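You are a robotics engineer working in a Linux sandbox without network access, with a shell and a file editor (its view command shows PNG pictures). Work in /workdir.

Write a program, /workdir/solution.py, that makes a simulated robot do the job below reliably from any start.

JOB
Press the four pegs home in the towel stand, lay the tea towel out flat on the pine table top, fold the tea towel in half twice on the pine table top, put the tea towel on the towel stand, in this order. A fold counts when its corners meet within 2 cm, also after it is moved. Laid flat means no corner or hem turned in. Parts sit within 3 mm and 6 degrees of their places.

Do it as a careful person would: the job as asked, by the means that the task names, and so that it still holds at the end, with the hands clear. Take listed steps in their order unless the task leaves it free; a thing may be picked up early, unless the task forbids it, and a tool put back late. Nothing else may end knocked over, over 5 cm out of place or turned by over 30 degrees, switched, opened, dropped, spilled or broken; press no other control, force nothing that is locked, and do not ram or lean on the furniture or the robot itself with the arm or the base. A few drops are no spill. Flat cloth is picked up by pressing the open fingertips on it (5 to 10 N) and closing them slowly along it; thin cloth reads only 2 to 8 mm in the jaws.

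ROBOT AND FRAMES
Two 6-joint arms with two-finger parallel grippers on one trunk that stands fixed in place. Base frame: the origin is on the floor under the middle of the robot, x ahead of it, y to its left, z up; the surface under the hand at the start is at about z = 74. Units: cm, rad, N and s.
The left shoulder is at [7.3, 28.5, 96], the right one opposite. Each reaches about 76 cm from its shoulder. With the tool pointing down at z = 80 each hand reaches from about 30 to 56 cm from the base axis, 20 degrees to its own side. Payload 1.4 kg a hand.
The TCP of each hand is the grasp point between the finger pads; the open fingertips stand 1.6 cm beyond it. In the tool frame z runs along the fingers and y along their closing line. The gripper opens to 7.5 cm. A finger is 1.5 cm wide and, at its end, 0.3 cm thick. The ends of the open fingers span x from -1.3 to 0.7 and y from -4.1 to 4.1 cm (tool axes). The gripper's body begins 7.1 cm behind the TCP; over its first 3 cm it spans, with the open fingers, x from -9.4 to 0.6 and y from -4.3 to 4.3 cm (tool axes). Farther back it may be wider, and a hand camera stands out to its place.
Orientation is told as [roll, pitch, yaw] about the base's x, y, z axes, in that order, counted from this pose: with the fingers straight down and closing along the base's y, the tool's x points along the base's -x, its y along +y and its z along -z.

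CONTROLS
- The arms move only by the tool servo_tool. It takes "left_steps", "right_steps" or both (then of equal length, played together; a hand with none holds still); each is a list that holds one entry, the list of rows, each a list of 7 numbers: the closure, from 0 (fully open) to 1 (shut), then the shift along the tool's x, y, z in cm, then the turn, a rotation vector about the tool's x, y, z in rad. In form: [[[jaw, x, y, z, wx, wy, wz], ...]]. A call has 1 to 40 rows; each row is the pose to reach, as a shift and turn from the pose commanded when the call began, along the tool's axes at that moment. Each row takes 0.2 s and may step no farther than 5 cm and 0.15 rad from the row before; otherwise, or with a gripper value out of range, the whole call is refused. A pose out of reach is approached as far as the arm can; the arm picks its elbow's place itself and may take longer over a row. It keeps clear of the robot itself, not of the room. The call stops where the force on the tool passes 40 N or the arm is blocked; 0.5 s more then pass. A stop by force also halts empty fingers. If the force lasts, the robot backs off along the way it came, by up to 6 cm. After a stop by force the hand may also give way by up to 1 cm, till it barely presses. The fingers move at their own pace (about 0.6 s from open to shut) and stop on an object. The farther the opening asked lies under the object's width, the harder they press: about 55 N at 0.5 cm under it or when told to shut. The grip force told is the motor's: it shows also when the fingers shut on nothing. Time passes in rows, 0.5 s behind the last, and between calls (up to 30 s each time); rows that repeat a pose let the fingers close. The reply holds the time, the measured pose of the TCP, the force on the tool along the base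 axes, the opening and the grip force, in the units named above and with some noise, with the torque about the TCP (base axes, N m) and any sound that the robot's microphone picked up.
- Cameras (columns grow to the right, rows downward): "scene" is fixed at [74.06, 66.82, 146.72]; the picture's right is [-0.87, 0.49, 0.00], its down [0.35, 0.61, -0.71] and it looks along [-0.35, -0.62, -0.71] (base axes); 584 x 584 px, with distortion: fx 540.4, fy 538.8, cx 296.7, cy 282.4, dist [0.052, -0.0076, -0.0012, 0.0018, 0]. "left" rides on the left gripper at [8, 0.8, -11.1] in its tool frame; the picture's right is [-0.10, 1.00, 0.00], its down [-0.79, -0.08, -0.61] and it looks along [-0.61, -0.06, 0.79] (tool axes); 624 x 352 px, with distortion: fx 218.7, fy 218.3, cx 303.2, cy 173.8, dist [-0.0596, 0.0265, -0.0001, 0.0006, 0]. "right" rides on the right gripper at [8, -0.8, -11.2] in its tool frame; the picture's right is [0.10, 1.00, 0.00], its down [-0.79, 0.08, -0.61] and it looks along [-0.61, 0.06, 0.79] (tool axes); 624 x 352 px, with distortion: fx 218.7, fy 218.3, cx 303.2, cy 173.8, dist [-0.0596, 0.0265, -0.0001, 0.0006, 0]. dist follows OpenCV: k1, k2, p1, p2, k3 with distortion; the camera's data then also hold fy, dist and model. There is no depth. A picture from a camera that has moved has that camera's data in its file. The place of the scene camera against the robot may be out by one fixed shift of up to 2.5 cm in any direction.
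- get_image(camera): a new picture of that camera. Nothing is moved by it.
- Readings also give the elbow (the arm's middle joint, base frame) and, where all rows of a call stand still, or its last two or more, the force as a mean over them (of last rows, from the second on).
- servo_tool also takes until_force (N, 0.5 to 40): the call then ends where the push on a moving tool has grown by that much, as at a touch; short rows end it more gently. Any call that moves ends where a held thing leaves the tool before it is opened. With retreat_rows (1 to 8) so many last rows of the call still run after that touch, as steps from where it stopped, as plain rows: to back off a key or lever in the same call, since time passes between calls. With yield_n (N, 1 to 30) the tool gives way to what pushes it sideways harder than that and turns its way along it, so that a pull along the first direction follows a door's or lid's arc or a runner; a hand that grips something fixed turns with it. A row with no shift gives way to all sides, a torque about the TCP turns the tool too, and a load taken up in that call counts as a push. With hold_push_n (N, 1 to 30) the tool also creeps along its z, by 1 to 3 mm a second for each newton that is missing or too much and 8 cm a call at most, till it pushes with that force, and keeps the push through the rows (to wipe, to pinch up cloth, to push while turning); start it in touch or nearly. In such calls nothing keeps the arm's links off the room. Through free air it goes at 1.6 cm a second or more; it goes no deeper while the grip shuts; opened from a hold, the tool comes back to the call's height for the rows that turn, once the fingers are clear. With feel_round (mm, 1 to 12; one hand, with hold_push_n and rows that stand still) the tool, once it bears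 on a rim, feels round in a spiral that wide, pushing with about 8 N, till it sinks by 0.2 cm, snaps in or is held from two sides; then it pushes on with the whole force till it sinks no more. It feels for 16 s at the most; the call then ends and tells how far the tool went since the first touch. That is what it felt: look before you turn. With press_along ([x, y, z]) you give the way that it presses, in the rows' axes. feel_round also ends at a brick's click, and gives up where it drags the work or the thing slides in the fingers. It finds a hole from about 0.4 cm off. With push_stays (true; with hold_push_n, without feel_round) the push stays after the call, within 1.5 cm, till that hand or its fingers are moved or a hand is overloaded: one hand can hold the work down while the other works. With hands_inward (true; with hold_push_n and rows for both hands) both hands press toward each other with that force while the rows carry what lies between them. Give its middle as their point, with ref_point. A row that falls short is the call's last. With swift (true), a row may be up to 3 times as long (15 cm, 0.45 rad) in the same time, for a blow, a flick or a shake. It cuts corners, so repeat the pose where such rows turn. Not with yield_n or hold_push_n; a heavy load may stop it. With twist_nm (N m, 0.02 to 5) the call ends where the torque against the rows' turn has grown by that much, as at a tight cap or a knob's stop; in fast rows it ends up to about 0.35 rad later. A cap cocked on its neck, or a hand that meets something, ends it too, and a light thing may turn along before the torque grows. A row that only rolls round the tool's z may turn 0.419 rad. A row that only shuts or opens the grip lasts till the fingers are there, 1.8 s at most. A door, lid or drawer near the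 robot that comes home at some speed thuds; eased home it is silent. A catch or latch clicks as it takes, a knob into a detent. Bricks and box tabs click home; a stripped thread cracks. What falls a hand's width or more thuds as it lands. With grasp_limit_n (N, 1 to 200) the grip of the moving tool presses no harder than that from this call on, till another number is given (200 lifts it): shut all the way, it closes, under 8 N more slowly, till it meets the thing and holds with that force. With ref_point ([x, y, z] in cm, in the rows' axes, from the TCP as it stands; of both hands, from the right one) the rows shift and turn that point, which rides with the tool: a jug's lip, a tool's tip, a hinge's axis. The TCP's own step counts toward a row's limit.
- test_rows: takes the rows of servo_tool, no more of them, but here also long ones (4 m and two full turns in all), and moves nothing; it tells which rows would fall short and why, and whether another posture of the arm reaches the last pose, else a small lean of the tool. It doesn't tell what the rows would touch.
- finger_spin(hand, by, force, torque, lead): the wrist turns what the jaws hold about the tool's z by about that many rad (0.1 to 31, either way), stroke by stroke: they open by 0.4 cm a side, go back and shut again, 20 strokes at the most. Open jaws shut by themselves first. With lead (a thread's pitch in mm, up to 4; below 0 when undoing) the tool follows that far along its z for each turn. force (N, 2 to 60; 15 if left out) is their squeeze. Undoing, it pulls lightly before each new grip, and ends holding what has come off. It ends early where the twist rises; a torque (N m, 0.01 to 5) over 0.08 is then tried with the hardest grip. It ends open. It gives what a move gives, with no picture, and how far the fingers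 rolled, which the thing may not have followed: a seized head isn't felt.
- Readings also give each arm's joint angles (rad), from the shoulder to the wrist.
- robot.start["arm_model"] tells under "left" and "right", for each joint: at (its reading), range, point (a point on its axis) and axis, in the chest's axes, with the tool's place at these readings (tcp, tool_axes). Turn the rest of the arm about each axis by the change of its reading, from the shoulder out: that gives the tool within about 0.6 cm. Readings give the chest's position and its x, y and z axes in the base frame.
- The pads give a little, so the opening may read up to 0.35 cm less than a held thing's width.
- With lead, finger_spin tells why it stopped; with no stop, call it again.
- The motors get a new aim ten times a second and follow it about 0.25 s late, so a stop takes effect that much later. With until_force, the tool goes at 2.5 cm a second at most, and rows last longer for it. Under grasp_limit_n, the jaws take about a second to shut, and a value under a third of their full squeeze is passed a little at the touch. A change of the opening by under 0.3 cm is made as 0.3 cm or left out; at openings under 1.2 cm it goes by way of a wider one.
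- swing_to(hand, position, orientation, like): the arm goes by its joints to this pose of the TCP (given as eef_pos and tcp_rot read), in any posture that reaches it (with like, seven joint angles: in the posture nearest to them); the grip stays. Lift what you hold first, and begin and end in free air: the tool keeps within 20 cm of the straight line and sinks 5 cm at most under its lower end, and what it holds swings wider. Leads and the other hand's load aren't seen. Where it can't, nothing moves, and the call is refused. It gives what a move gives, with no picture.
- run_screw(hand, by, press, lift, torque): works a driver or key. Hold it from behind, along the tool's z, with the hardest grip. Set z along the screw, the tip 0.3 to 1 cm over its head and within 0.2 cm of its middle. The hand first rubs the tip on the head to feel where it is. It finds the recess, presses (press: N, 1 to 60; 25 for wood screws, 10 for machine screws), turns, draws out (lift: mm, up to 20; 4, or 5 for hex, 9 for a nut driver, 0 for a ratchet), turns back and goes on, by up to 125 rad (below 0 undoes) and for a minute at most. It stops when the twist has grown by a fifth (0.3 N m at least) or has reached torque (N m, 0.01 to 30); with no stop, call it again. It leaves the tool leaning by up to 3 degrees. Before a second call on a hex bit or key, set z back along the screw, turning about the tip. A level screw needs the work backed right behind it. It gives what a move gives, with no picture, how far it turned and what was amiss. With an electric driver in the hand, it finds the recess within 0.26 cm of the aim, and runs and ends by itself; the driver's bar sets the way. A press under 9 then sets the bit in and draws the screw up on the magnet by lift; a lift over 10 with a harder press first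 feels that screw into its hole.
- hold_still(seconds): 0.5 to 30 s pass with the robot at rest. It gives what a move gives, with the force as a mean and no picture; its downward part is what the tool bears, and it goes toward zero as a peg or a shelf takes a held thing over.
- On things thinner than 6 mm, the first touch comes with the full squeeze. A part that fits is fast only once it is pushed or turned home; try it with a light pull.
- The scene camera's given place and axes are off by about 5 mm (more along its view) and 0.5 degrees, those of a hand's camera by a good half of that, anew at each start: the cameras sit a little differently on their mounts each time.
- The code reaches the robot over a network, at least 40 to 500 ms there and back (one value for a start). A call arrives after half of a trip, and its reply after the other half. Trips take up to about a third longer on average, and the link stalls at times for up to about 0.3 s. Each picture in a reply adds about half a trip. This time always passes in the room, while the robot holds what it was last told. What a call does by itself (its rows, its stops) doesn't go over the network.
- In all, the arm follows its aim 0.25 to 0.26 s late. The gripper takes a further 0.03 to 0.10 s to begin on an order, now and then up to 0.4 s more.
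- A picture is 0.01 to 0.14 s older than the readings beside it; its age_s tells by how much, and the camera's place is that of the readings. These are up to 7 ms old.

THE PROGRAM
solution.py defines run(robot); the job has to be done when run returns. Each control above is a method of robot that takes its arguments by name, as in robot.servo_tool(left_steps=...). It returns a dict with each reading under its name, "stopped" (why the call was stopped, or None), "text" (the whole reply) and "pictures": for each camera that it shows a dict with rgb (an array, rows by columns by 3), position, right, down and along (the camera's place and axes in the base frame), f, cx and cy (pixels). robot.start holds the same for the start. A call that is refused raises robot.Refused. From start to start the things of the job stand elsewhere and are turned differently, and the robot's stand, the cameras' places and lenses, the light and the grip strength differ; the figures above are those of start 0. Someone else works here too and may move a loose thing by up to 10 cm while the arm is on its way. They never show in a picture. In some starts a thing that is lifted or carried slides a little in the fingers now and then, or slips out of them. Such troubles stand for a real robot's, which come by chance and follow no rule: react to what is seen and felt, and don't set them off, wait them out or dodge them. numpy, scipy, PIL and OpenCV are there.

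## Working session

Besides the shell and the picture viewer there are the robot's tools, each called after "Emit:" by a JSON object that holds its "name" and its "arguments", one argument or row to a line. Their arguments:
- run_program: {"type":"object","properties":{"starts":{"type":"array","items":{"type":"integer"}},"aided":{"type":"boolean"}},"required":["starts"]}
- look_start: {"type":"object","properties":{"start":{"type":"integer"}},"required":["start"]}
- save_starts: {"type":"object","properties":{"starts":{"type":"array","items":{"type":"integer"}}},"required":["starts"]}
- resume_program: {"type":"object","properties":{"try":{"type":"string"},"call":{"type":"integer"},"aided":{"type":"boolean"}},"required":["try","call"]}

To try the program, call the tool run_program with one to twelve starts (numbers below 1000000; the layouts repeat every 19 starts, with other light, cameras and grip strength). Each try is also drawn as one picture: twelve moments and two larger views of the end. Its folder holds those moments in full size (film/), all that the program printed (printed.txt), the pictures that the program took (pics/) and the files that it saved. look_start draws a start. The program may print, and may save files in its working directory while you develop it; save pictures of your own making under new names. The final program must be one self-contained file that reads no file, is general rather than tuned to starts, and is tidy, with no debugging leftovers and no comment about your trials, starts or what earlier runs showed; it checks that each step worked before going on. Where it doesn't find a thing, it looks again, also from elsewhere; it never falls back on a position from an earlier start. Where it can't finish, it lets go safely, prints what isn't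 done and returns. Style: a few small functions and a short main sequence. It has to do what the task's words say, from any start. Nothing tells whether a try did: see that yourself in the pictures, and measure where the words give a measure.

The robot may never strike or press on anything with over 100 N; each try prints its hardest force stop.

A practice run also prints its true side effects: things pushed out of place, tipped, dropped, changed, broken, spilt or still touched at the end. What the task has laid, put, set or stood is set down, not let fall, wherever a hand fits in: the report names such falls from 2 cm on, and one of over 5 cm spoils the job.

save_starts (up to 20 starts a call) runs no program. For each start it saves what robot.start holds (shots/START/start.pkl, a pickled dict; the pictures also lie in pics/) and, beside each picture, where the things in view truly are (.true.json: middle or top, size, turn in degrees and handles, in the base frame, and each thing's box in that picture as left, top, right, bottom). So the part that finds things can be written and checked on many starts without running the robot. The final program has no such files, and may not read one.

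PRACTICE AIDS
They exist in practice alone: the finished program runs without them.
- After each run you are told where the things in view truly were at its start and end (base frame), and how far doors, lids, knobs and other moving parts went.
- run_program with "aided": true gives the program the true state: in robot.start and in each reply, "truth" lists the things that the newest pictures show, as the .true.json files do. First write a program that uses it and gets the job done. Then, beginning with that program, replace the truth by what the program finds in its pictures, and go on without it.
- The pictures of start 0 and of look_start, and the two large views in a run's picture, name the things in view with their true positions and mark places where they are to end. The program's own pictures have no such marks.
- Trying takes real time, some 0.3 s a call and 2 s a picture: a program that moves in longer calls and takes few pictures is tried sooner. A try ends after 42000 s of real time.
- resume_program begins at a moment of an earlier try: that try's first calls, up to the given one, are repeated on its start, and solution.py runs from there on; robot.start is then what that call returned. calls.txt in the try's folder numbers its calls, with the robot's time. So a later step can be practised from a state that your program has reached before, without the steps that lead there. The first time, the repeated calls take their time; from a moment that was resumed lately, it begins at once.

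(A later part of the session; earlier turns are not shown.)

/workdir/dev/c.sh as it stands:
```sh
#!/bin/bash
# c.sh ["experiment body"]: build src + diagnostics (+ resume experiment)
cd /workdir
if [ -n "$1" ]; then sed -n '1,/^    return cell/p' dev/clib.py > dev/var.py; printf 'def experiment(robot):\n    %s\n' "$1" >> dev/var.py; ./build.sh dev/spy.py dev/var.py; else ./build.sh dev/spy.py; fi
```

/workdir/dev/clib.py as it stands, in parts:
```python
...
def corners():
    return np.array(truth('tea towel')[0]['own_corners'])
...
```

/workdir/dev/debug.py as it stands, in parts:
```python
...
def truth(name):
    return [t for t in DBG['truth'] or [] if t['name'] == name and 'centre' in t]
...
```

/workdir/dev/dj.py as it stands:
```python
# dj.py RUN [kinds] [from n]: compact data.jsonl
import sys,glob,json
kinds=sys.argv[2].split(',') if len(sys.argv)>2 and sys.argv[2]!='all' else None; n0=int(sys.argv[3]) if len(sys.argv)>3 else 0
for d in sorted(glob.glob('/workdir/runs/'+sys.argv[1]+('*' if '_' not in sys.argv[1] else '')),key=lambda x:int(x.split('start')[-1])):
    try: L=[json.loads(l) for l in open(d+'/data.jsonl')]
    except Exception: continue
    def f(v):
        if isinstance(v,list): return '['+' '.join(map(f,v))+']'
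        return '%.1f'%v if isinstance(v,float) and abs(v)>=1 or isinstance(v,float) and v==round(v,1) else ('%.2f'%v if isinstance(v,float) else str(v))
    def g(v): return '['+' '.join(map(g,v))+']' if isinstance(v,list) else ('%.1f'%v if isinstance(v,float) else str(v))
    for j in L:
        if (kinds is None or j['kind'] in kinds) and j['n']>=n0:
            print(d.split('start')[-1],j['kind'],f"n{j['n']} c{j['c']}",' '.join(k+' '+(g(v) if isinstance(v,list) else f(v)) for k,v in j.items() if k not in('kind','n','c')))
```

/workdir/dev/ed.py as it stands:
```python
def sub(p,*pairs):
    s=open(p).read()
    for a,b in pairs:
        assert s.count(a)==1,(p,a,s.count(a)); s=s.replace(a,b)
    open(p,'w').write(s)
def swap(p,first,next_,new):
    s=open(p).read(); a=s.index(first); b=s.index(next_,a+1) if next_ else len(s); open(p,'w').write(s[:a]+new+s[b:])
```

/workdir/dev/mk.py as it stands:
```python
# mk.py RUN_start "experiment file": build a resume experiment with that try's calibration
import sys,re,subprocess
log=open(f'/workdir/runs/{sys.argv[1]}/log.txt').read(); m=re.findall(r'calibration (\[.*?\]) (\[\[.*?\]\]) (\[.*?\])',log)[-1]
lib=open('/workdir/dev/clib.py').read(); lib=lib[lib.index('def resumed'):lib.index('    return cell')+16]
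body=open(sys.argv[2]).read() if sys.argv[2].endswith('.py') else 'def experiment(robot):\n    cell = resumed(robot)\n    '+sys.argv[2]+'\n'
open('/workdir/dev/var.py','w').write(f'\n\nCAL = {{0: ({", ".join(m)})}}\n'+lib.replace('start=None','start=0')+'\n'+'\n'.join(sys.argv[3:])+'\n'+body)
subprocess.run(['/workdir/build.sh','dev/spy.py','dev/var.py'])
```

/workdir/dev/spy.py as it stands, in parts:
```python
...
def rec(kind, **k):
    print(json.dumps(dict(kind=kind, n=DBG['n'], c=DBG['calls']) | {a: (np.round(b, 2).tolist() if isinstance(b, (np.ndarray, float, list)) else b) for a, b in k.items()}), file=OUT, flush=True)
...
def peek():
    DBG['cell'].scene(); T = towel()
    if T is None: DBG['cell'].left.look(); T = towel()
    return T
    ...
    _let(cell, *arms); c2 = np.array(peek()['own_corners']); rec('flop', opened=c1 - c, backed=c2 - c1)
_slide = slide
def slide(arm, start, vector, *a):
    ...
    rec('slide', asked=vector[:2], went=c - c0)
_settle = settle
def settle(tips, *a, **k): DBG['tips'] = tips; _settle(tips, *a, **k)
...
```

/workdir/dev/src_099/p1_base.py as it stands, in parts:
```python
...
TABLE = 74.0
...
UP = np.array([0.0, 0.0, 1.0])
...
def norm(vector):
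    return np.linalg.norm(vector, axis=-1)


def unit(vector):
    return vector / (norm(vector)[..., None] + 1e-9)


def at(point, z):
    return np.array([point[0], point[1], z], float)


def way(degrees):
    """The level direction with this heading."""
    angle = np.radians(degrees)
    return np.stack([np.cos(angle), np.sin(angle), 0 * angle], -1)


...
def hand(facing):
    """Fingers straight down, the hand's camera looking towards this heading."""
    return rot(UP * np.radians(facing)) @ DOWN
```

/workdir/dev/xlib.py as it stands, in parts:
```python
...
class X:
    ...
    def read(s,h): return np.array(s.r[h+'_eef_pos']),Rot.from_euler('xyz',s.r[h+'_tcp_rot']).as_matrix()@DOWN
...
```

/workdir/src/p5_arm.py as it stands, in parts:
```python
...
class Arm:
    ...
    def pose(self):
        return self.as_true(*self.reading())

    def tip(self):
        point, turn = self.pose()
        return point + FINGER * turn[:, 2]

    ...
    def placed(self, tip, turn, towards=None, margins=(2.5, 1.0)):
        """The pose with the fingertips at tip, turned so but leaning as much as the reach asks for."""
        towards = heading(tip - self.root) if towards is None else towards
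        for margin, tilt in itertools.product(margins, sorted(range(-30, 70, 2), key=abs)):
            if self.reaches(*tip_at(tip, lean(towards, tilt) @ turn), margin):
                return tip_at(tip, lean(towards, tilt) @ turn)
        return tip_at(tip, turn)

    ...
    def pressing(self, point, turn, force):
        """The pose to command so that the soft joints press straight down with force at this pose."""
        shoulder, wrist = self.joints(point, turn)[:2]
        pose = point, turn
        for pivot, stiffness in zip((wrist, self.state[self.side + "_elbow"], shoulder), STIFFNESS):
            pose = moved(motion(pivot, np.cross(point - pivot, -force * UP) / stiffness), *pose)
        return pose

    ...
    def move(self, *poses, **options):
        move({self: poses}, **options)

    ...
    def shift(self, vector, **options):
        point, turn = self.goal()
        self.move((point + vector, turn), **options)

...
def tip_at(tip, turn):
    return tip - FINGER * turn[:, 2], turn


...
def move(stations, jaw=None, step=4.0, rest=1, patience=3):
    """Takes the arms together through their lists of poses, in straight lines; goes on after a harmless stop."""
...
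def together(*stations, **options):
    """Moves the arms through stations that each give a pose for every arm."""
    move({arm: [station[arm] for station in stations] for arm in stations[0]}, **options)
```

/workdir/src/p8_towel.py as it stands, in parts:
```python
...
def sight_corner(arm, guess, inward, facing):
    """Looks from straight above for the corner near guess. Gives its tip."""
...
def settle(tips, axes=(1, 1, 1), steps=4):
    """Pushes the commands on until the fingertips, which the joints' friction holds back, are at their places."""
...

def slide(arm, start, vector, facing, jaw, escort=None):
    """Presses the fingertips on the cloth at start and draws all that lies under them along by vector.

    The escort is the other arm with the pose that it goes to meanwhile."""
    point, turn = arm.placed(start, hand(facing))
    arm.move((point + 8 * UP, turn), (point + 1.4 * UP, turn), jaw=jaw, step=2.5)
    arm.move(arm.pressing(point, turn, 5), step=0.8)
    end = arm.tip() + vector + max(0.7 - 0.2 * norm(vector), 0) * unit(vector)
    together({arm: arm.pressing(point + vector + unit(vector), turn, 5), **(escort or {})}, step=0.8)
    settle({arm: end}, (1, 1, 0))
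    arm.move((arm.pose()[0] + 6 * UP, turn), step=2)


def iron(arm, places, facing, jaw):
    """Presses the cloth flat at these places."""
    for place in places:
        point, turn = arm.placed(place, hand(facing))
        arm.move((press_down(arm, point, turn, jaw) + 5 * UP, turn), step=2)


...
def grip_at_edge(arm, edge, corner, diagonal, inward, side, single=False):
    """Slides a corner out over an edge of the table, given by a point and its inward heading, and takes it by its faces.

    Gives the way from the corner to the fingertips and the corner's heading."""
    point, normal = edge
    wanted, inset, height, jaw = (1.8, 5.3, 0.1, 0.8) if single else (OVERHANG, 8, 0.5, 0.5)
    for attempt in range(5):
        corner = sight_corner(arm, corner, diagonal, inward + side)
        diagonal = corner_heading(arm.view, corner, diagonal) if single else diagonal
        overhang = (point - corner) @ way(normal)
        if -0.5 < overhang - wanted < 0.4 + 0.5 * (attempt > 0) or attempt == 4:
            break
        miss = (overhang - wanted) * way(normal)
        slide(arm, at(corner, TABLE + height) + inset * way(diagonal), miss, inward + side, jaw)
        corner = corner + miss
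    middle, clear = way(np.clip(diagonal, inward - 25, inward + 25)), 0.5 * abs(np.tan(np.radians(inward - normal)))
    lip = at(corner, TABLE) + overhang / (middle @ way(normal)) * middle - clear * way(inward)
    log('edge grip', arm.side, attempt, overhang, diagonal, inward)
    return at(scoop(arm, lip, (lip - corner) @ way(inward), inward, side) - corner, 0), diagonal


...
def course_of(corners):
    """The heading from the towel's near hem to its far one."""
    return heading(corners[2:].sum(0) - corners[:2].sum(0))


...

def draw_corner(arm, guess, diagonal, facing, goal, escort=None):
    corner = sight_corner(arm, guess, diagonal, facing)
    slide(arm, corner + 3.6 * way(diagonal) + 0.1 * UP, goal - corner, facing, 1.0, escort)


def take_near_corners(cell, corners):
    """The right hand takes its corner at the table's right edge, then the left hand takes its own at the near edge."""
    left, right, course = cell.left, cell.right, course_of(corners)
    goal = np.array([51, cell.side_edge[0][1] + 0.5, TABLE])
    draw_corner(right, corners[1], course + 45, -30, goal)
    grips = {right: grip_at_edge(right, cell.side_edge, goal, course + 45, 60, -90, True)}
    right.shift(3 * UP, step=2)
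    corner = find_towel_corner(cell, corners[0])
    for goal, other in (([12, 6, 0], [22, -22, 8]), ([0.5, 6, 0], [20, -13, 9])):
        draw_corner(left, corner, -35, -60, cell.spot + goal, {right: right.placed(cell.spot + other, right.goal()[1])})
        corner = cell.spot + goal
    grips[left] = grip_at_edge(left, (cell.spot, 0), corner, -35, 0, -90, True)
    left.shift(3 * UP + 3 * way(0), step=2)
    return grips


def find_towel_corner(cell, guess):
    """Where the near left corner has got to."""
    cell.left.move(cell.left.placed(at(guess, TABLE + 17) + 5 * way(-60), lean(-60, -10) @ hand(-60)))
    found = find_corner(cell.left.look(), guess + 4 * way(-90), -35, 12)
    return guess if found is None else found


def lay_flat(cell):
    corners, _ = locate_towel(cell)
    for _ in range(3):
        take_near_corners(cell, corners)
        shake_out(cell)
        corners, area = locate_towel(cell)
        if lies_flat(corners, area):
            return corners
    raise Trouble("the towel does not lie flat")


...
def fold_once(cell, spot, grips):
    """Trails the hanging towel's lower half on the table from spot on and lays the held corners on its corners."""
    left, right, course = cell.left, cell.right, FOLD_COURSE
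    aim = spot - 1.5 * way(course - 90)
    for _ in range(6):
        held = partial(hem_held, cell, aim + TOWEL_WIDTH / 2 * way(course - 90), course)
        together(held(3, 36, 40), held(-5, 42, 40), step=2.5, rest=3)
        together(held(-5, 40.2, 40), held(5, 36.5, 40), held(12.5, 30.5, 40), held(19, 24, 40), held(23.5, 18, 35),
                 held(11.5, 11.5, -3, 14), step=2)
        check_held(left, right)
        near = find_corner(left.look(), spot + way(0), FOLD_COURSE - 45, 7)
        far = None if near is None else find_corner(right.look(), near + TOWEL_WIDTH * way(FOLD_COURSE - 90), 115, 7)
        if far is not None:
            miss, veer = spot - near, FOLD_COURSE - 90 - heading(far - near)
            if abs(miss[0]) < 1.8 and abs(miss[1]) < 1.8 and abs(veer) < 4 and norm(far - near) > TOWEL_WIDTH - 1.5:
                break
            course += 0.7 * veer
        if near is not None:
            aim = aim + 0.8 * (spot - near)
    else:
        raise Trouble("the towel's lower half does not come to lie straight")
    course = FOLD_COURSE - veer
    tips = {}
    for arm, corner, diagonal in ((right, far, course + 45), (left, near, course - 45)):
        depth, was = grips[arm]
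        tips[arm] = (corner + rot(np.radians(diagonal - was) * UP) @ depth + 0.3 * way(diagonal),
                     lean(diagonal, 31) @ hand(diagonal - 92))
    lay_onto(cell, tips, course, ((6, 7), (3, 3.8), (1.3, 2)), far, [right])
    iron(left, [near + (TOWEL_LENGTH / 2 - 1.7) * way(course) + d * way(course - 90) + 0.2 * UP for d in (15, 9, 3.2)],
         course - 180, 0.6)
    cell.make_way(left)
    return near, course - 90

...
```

```bash
cd /workdir; R=$(ls runs | tail -1); echo $R; grep -v "^  File\|^    " runs/$R/log.txt | cut -c1-200 | tail -30; python3 dev/dj.py $R corner,slide,face,flat,release,fold1,iron1 | cut -c1-200
```

```text
101_start68
 370.4 c12 p4 room [29.28, -7.5, 74.0] [48.0, -44.89, 74.0]
 409.1 c40 p10 edge grip right 1 2.01 70.94 60
 492.9 c100 p23 edge grip left 1 1.58 -41.44 0
 518.6 c116 p25   width [0.2, 0.13] [0.16, 0.13] 58.4 57.9
 573.3 c150 p33 edge grip right 1 1.76 68.17 60
 666.9 c216 p45 edge grip left 1 1.64 -20.64 0
 722.5 c246 p52 close look True -0.55 -0.03
68 corner n6 c17 which B inward 38 found [46.1 -40.3] true [[-0.2 -0.1 0.1]]
68 slide n7 c27 asked [4.9 -4.1] went [[0.0 0.3 0.0] [5.7 -5.1 0.0] [0.0 0.0 0.0] [0.0 0.0 0.0]]
68 corner n8 c30 which B inward 38 found [51.8 -45.4] true [[-0.2 -0.1 0.1]]
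68 slide n9 c37 asked [-0.0 -1.3] went [[-0.1 0.2 0.0] [0.2 -1.5 -0.2] [0.0 0.0 0.0] [0.0 0.0 0.0]]
68 corner n10 c40 which B inward 65 found [52.1 -46.9] true [[-0.3 0.1 -0.1]]
68 face n12 c54 side right w 0.13 jaws [[-0.1 -0.0 -1.9]] at [[-2.1 -0.3 -0.1]] lean 37
68 corner n13 c58 which A inward -35 found None true [[-3.1 4.1 0.1]]
68 corner n14 c61 which A inward -35 found None true [[-0.8 0.8 0.1]]
68 corner n15 c64 which A inward -35 found None true [[-0.8 0.8 0.1]]
68 corner n16 c67 which A inward -35 found [44.4 -16.8] true [[-1.0 0.7 0.1]]
68 slide n17 c73 asked [-3.1 15.3] went [[-4.4 15.4 0.7] [-2.4 14.3 1.4] [-2.0 0.1 0.0] [2.9 2.5 0.0]]
68 corner n18 c76 which A inward -35 found None true [[-2.1 0.0 0.8]]
68 corner n19 c79 which A inward -35 found [39.9 -0.9] true [[-0.6 0.3 0.8]]
68 slide n20 c86 asked [-10.2 -0.6] went [[-10.5 0.0 -0.4] [-1.8 8.9 1.0] [-1.5 7.6 0.0] [-6.4 14.2 0.0]]
68 corner n21 c89 which A inward -35 found [28.8 -0.7] true [[0.0 0.5 0.4]]
68 slide n22 c97 asked [-1.3 -0.0] went [[-1.3 -0.1 -0.4] [-0.1 0.0 0.0] [-0.5 0.3 0.0] [0.0 0.0 0.0]]
68 corner n23 c100 which A inward -52 found [27.7 -0.7] true [[-0.2 0.2 0.0]]
68 face n25 c114 side left w 0.2 jaws [[1.1 -0.1 -1.6]] at [[-1.5 1.0 0.0]] lean 37
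68 flat n28 c127 ok True seen [33.1 40.3 33.6 39.8] area 0.97 open 1.0 top 0.5 sides [33.5 39.9 34.0 39.7] z [0.5 0.2 0.1 0.1]
68 corner n29 c130 which B inward 57 found [47.7 -34.9] true [[-0.3 -0.0 0.2]]
68 slide n30 c137 asked [3.3 -9.5] went [[-2.7 -12.0 0.5] [3.7 -9.5 0.1] [1.1 -1.3 0.0] [-5.7 -3.7 0.0]]
68 corner n31 c140 which B inward 57 found [51.6 -44.4] true [[-0.3 0.1 0.3]]
68 slide n32 c147 asked [-0.0 -2.3] went [[-0.8 -2.6 0.2] [0.2 -2.2 -0.1] [-0.3 -1.1 0.0] [-1.2 -1.6 0.0]]
68 corner n33 c150 which B inward 66 found [51.9 -46.6] true [[-0.3 0.3 0.2]]
68 face n35 c169 side right w 0.16 jaws [[0.0 0.1 -1.5]] at [[-1.9 -0.0 0.2]] lean 37
68 corner n36 c173 which K inward -35 found [36.9 -18.4] true [[-1.0 1.0 1.2]]
68 corner n37 c176 which A inward -35 found None true [[-1.0 1.0 1.2]]
68 corner n38 c179 which A inward -35 found None true [[-1.0 1.0 1.2]]
68 corner n39 c182 which A inward -35 found [37.4 -18.3] true [[-1.4 0.6 1.2]]
68 slide n40 c191 asked [3.9 16.8] went [[4.4 17.3 0.3] [-2.1 13.9 1.2] [-6.4 -2.4 0.0] [2.6 0.8 0.0]]
68 corner n41 c194 which A inward -35 found [41.4 -0.6] true [[-0.8 0.5 1.5]]
68 slide n42 c203 asked [-11.6 -0.9] went [[-11.4 -1.5 1.2] [-1.8 9.0 1.2] [-6.8 5.5 0.0] [-6.9 5.2 0.0]]
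68 corner n43 c206 which A inward -35 found [29.4 -1.4] true [[0.1 0.2 2.7]]
68 slide n44 c213 asked [-1.9 -0.0] went [[-1.7 0.5 0.5] [0.0 0.0 0.0] [-1.2 1.1 0.0] [-2.0 1.1 0.0]]
68 corner n45 c216 which A inward -21 found [27.6 -0.9] true [[0.2 0.3 3.2]]
68 face n47 c229 side left w 0.2 jaws [[1.1 -0.1 -2.3]] at [[-1.4 0.8 3.2]] lean 37
68 corner n48 c235 which D inward 25 found [27.4 -7.5] true [[-0.2 -0.2 -1.7]]
68 corner n49 c237 which C inward 115 found [56.7 -21.2] true [[-0.6 0.4 0.1]]
68 corner n50 c241 which D inward 25 found [28.1 -8.5] true [[0.1 0.2 -0.6]]
68 corner n51 c243 which C inward 115 found [58.9 -19.8] true [[-0.6 0.3 0.1]]
68 corner n52 c246 which BC inward 115 found [58.8 -20.3] true [[2.4 -0.4 3.4] [-0.3 -0.2 0.1]]
68 release n53 c250 side right which BC jaws [[-0.0 0.1 -1.6] [0.7 -2.9 0.1]] at [[-0.8 0.0 3.0] [-2.2 -1.4 0.1]] h 1.6 miss [-0.0 0.1 -0.2] t 79 lean 33
68 release n54 c252 side left which AD jaws [[0.8 0.1 -2.1] [-0.7 -3.7 0.1]] at [[-1.0 0.8 3.6] [-3.1 -0.7 -0.2]] h 1.8 miss [0.2 -0.1 -0.0] t 24 lean 32
68 fold1 n57 c262 AD [0.2 0.4 0.6] BC [0.1 0.8 0.2] D [27.4 -10.5 -0.7] course 69.9
68 iron1 n58 c273 AD [0.2 0.4 0.6] BC [0.1 0.8 0.2] top 2.3
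```

```bash
cd /workdir; python3 - <<'E'
exec(open('dev/ed.py').read())
swap('src/p8_towel.py','def slide(','def iron(','''def press_on(arm, place, turn, jaw):
    point = tip_at(place, turn)[0]
    arm.move((point + 8 * UP, turn), (point + 1.4 * UP, turn), jaw=jaw, step=2.5)
    arm.move(arm.pressing(point, turn, 5), step=0.8)
    arm.pressed = point, turn


def draw(vectors, escort=None):
    """Hands that press on the cloth draw all that lies under them along; the escort goes to its pose meanwhile."""
    ends, poses = {}, dict(escort or {})
    for arm, vector in vectors.items():
        point, turn = arm.pressed = arm.pressed[0] + vector, arm.pressed[1]
        ends[arm] = arm.tip() + vector + max(0.7 - 0.2 * norm(vector), 0) * unit(vector)
        poses[arm] = arm.pressing(point + unit(vector), turn, 5)
    together(poses, step=0.8)
    settle(ends, (1, 1, 0))


def lift_off(arm):
    arm.move((arm.pose()[0] + 6 * UP, arm.pressed[1]), step=2)


def slide(arm, start, vector, facing, jaw):
    press_on(arm, start, arm.placed(start, hand(facing))[1], jaw)
    draw({arm: vector})
    lift_off(arm)


''')
swap('src/p8_towel.py','def draw_corner(','def lay_flat(','''def take_near_corners(cell, corners):
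    """The right hand takes its corner at the table's right edge, then the left hand takes its own at the near edge."""
    left, right, course = cell.left, cell.right, course_of(corners)
    corner = sight_corner(right, corners[1], course + 45, -30)
    goal = at([51, cell.side_edge[0][1] + 0.5], TABLE)
    beside, inset = goal + [-6, 28.5, 0], 4.2 * way(course - 45) + 0.1 * UP
    press_on(left, corners[0] + inset, left.placed(beside + inset, hand(-55))[1], 1.0)
    press_on(right, corner + 3.6 * way(course + 45) + 0.1 * UP, right.placed(goal + 3 * way(0), hand(-30))[1], 1.0)
    draw({left: beside - corners[0], right: goal - corner})
    lift_off(right)
    grips = {right: grip_at_edge(right, cell.side_edge, goal, course + 45, 60, -90, True)}
    right.shift(3 * UP, step=2)
    for goal, other in ((cell.spot + [12, 6, 0], [22, -22, 8]), (cell.spot + [1, 6, 0], [20, -13, 9])):
        draw({left: goal - beside}, {right: right.placed(cell.spot + other, right.goal()[1])})
        beside = goal
    lift_off(left)
    grips[left] = grip_at_edge(left, (cell.spot, 0), goal, -35, 0, -90, True)
    left.shift(3 * UP + 3 * way(0), step=2)
    return grips


''')
sub('src/p8_towel.py',("middle, clear = way(np.clip(diagonal, inward - 25, inward + 25))","middle, clear = way(np.clip(diagonal, inward - 12, inward + 25))"),
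("    aim = spot - 1.5 * way(course - 90)\n","    aim = spot\n"),
("if abs(miss[0]) < 1.8 and abs(miss[1]) < 1.8 and","if -1.7 < miss[0] < 1.3 and abs(miss[1]) < 1.8 and"))
s=open('dev/spy.py').read(); a=s.index('_slide = slide'); b=s.index('_settle = settle')
open('dev/spy.py','w').write(s[:a]+'''_draw = draw
def draw(vectors, *a):
    c0 = np.array(peek()['own_corners']); _draw(vectors, *a); c = np.array(peek()['own_corners']); t = truth('peg tray')
    rec('slide', asked=[v[:2].tolist() for v in vectors.values()], went=c - c0, tray=t and t[0]['centre'][:2])
'''+s[b:])
E
python3 dev/mk.py 099_start68 "towel_stages(cell)"
```

```text
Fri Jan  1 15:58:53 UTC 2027
```

Emit:
{"name": "resume_program", "arguments": {
  "try": "099_start68",
  "call": 240,
  "aided": true
}}

```text
start 68: the program ran to its end; ended at 955 s after 387 calls; force stops 0; side effects: none; picture: runs/102_start68/film.png
truly, at the start (base frame, cm): towel stand middle [51.5, 37.4, 74.8], turned -100.0 degrees; pine peg middle [36.8, -21.0, 77.4], turned -94.0 degrees; pine peg middle [36.4, -26.2, 77.4], turned -94.0 degrees; pine peg middle [36.1, -31.4, 77.4], turned -94.0 degrees; pine peg middle [35.8, -36.5, 77.4], turned -94.0 degrees; tea towel middle [58.4, -30.1, 75.2], its own corners [[44.1, -16.2, 74.1], [46.0, -40.5, 74.1], [71.2, -42.8, 74.1], [70.9, -19.5, 74.1]], 48% lying open; pine table top top [69.5, 40.0, 74.0], turned -90.0 degrees; towel stand top [51.5, 37.4, 75.7], turned -100.0 degrees; peg tray middle [36.3, -28.8, 74.6], turned -94.0 degrees
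truly, at the end (base frame, cm): towel stand middle [51.5, 37.4, 74.8], turned -100.0 degrees; pine peg middle [41.7, 51.6, 77.5], turned 4.0 degrees; pine peg middle [65.7, 47.2, 77.5], turned -3.0 degrees; pine peg middle [61.3, 23.2, 77.5], turned -16.0 degrees; pine peg middle [37.3, 27.6, 77.5], turned -3.0 degrees; tea towel middle [52.8, 38.0, 76.4], its own corners [[40.2, 36.4, 75.8], [40.9, 36.9, 75.8], [41.1, 38.1, 76.0], [41.1, 38.1, 76.2]], 26% lying open; pine table top top [69.5, 40.0, 74.0], turned -90.0 degrees; towel stand top [51.5, 37.4, 75.7], turned -100.0 degrees; peg tray middle [36.3, -28.8, 74.6], turned -94.0 degrees
real s 1489
```

```bash
cd /workdir; R=$(ls runs | tail -1); echo $R; grep -v "^  File\|^    " runs/$R/log.txt | cut -c1-200 | tail -30; python3 dev/dj.py $R corner,slide,face,flat,release,fold1,iron1,fold2,iron2,end | cut -c1-200
```

```text
102_start68
 370.4 c12 p4 room [29.28, -7.5, 74.0] [48.0, -44.85, 74.0]
 413.9 c40 p12 edge grip right 1 1.92 61.14 60
 483.9 c93 p22 edge grip left 1 1.55 -39.23 0
 584.2 c156 p37 edge grip right 2 1.46 63.52 60
 635.8 c194 p47 edge grip left 1 1.81 -25.21 0
 691.5 c224 p54 close look True -0.54 0.15
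 757.5 c264 p64 edge grip right 1 2.29 24.88 0
 800.9 c291 p68   width [0.45, 0.23] [0.2, 0.23] 57.8 57.7
 802.6 c294 p70 span 16.91
 826.1 c304 p73 close look True -0.33 0.69
 887.4 c348 p86 edge grip left 1 2.04 26.09 15
68 corner n6 c17 which B inward 38 found [46.1 -40.3] true [[-0.2 -0.1 0.1]]
68 slide n8 c26 asked [[0.8 0.9] [4.9 -4.0]] went [[1.3 1.2 0.0] [4.7 -3.8 0.0] [0.0 0.0 0.0] [0.0 0.0 0.0]] tray [36.3 -28.8]
68 corner n9 c30 which B inward 38 found [51.2 -45.0] true [[-0.3 -0.2 0.1]]
68 slide n11 c36 asked [[-0.0 -1.7]] went [[-0.1 0.0 0.0] [0.1 -1.7 -0.1] [0.0 0.0 0.0] [0.0 0.0 0.0]] tray [36.3 -28.8]
68 corner n12 c40 which B inward 56 found [51.4 -46.8] true [[-0.3 0.0 -0.1]]
68 face n14 c65 side right w 0.18 jaws [[0.4 -0.1 -2.0]] at [[-2.2 -0.0 -0.1]] lean 37
68 slide n16 c72 asked [[-3.7 14.3]] went [[-3.7 14.5 -0.2] [-1.7 13.9 1.5] [-0.9 0.0 0.0] [3.0 0.0 0.0]] tray [36.3 -28.8]
68 slide n18 c79 asked [[-11.0 0.0]] went [[-11.9 -0.4 -0.1] [-2.0 8.9 1.0] [-2.6 5.8 0.0] [-4.1 13.6 0.0]] tray [36.3 -28.8]
68 corner n19 c83 which A inward -35 found [30.4 -0.3] true [[-0.2 0.5 0.1]]
68 slide n21 c89 asked [[-2.9 -0.0]] went [[-2.7 -0.2 0.5] [0.0 0.0 0.0] [-0.9 1.6 0.0] [-2.2 3.7 0.0]] tray [36.3 -28.8]
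68 corner n22 c93 which A inward -43 found [27.7 -0.6] true [[-0.1 0.4 0.5]]
68 face n24 c107 side left w 0.18 jaws [[0.6 -0.0 -1.1]] at [[-1.4 0.7 0.5]] lean 37
68 flat n27 c120 ok True seen [33.0 40.3 33.4 39.4] area 0.97 open 1.0 top 0.8 sides [33.5 39.9 34.0 39.5] z [0.3 0.2 0.1 0.1]
68 corner n28 c123 which B inward 58 found [47.8 -35.3] true [[-0.2 0.1 0.2]]
68 slide n30 c133 asked [[4.6 -12.1] [3.2 -9.1]] went [[4.6 -12.5 0.2] [3.7 -8.8 0.0] [1.4 -0.9 0.0] [-5.5 -3.3 0.0]] tray [36.3 -28.8]
68 corner n31 c137 which B inward 58 found [51.5 -44.0] true [[-0.3 0.1 0.3]]
68 slide n33 c142 asked [[-0.0 -2.7]] went [[0.0 0.0 0.1] [0.1 -2.1 -0.1] [-0.2 -1.2 0.0] [-0.5 -1.5 0.0]] tray [36.3 -28.8]
68 corner n34 c146 which B inward 64 found [51.7 -45.9] true [[-0.4 0.3 0.3]]
68 slide n36 c152 asked [[-0.0 -0.8]] went [[0.0 0.1 -0.4] [0.1 -0.8 0.0] [0.0 -0.3 0.0] [-0.1 -0.4 0.0]] tray [36.3 -28.8]
68 corner n37 c156 which B inward 65 found [51.6 -46.3] true [[-0.3 0.3 0.3]]
68 face n39 c172 side right w 0.16 jaws [[0.0 0.0 -1.6]] at [[-1.7 0.1 0.3]] lean 37
68 slide n41 c176 asked [[-3.7 14.3]] went [[-3.4 14.5 0.5] [-1.7 14.0 1.5] [-4.8 -1.8 0.0] [1.9 0.6 0.0]] tray [36.3 -28.8]
68 slide n43 c180 asked [[-11.0 0.0]] went [[-11.2 -0.5 0.2] [-2.0 8.8 1.1] [-6.2 4.9 0.0] [-4.7 5.1 0.0]] tray [36.3 -28.8]
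68 corner n44 c184 which A inward -35 found [30.2 -1.0] true [[-0.2 0.4 0.3]]
68 slide n46 c190 asked [[-2.8 -0.0]] went [[-2.7 -0.4 0.7] [0.0 0.0 0.0] [-1.6 1.7 0.0] [-2.8 1.5 0.0]] tray [36.3 -28.8]
68 corner n47 c194 which A inward -29 found [27.5 -1.4] true [[0.0 0.4 0.6]]
68 face n49 c207 side left w 0.2 jaws [[0.5 -0.1 -1.5]] at [[-1.6 0.7 0.6]] lean 37
68 corner n50 c213 which D inward 25 found [28.1 -9.7] true [[0.5 0.5 0.1]]
68 corner n51 c215 which C inward 115 found [59.2 -22.4] true [[-0.5 0.3 0.1]]
68 corner n52 c219 which D inward 25 found [29.0 -8.3] true [[0.3 0.3 0.1]]
68 corner n53 c221 which C inward 115 found [60.5 -19.9] true [[-0.5 0.3 0.1]]
68 corner n54 c224 which BC inward 115 found [60.2 -20.3] true [[1.9 -0.5 3.5] [-0.3 -0.2 0.1]]
68 release n55 c228 side right which BC jaws [[0.1 0.1 -1.6] [0.6 -2.3 0.8]] at [[-0.9 0.1 3.2] [-1.2 -1.2 0.1]] h 1.9 miss [0.1 -0.1 0.1] t 73 lean 35
68 release n56 c230 side left which AD jaws [[0.3 0.0 -1.2] [-0.1 -2.4 0.6]] at [[-0.6 0.3 2.9] [-1.7 -0.0 0.1]] h 1.9 miss [0.1 -0.1 0.1] t 24 lean 31
68 fold1 n59 c240 AD [-1.2 -0.0 -0.1] BC [-0.4 0.4 0.5] D [29.2 -8.0 0.1] course 69.9
68 iron1 n60 c251 AD [-1.2 0.3 0.0] BC [-0.4 0.4 0.5] top 1.4
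68 corner n61 c254 which AD inward 25 found [28.2 -9.4] true [[0.3 0.2 0.1] [1.3 0.8 0.1]]
68 slide n63 c260 asked [[-1.0 -0.0]] went [[-1.1 -0.1 0.2] [-1.0 -0.1 0.0] [-1.0 -0.1 0.0] [-1.3 0.0 0.0]] tray [36.3 -28.8]
68 corner n64 c264 which AD inward 25 found [27.0 -9.7] true [[0.2 0.2 -0.1] [1.3 1.0 -0.1]]
68 face n66 c281 side right w 0.23 jaws [[0.6 0.2 -2.5] [-0.6 0.2 -1.3]] at [[-2.2 -0.8 -0.1] [-1.6 0.4 -0.1]] lean 25
68 corner n67 c285 which K inward -55 found [34.6 8.1] true [[-0.1 0.8 0.1]]
68 corner n71 c299 which BC inward 31 found [31.1 -5.1] true [[0.3 0.3 0.1] [0.8 1.7 0.3]]
68 corner n72 c301 which K inward -59 found [37.6 13.7] true [[-0.6 0.3 0.3]]
68 corner n73 c304 which ABCD inward 26 found [31.0 -4.3] true [[1.4 -1.9 6.4] [0.0 -0.4 0.1] [0.3 1.0 0.3] [2.3 -1.1 5.3]]
68 release n74 c311 side right which ABCD jaws [[0.8 -0.2 -2.4] [0.7 2.7 0.5] [-0.7 2.9 0.2] [-0.3 -0.1 -1.2]] at [[-1.1 -0.9 4.0] [-2.2 -0.3 0.1] [-2.3 1.1 0.3] [-0.5 0.3 3.0]] h 1.9 miss [0.2 0.3 0.
68 release n75 c313 side left which  jaws [] at [] h 1.8 miss [-0.1 -0.1 0.0] t -56 lean 26
68 fold2 n78 c323 miss [[-0.2 -1.2 -0.1] [0.3 -0.6 -0.1] [-0.3 0.6 0.1] [-0.3 0.5 0.2]] worst 1.9 S [30.8 -3.7 0.2] course -18.9 rim [[45.5 -9.9] [52.2 9.0] [37.6 14.8] [30.2 -4.8]]
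68 corner n80 c327 which ABCD inward 26 found [30.2 -5.2] true [[0.1 0.4 0.1] [0.9 0.4 0.1] [1.4 1.8 0.3] [1.3 1.7 0.4]]
68 iron2 n81 c335 at [[-1.3 -1.3 -0.2] [-0.4 -1.3 -0.2] [0.0 0.0 0.0] [-0.1 -0.2 0.1]] w0 1.9 w1 1.8 top 2.6
68 corner n83 c339 which ABCD inward 26 found [30.0 -4.9] true [[0.2 0.3 0.1] [1.1 0.4 0.1] [1.5 1.6 0.3] [1.4 1.4 0.4]]
68 slide n85 c344 asked [[-2.8 -0.0]] went [[-2.7 0.1 0.0] [-2.6 0.1 0.0] [-2.5 0.1 0.0] [-2.6 0.2 0.0]] tray [36.3 -28.8]
68 corner n86 c348 which ABCD inward 26 found [27.2 -4.7] true [[0.2 0.4 0.1] [1.1 0.3 0.1] [1.5 1.6 0.2] [1.4 1.5 0.4]]
68 face n88 c361 side left w 0.34 jaws [[-0.1 -0.2 -2.8] [0.2 -0.1 -1.1] [1.7 -0.1 -1.3] [1.5 0.0 -1.6]] at [[-1.9 -0.0 0.1] [-1.1 0.1 0.1] [-0.9 1.4 0.2] [-0.9 1.3 0.4]] lean 37
68 release n89 c366 side left which ABCD jaws [[-0.6 -0.2 -3.2] [-0.4 -0.1 -1.4] [1.1 -0.1 -1.6] [0.9 0.0 -1.9]] at [[-2.2 -0.6 5.6] [-1.0 -0.4 4.3] [-1.1 1.1 4.5] [-1.2 0.9 4.8]] h 3.3 miss [15.2 39.
68 corner n93 c377 which ABCD inward 3 found [40.5 36.5] true [[-0.0 0.0 1.8] [0.7 0.4 1.8] [1.1 1.7 2.0] [1.0 1.6 2.2]]
68 iron2 n94 c385 at [[-1.0 -1.6 -0.2] [-0.3 -1.2 -0.2] [0.0 0.0 0.0] [0.0 0.0 0.2]] w0 2.0 w1 2.0 top 4.2
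68 end n95 c387 miss [[-0.4 -1.1 -0.1] [0.2 -0.5 -0.1] [0.1 0.8 0.1] [0.1 0.8 0.2]] worst 2.0 centre [1.3 0.7 0.7] open 0.26
```

```bash
cd /workdir; python3 - <<'E'
exec(open('dev/ed.py').read())
sub('src/p8_towel.py',("""    for arm, corner, diagonal in ((right, far, course + 45), (left, near, course - 45)):
""","""    for arm, corner, diagonal in ((right, far, course + 45), (left, near + 0.5 * way(course), course - 45)):
"""))
E
dev/c.sh
```

```text
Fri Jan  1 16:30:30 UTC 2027
```

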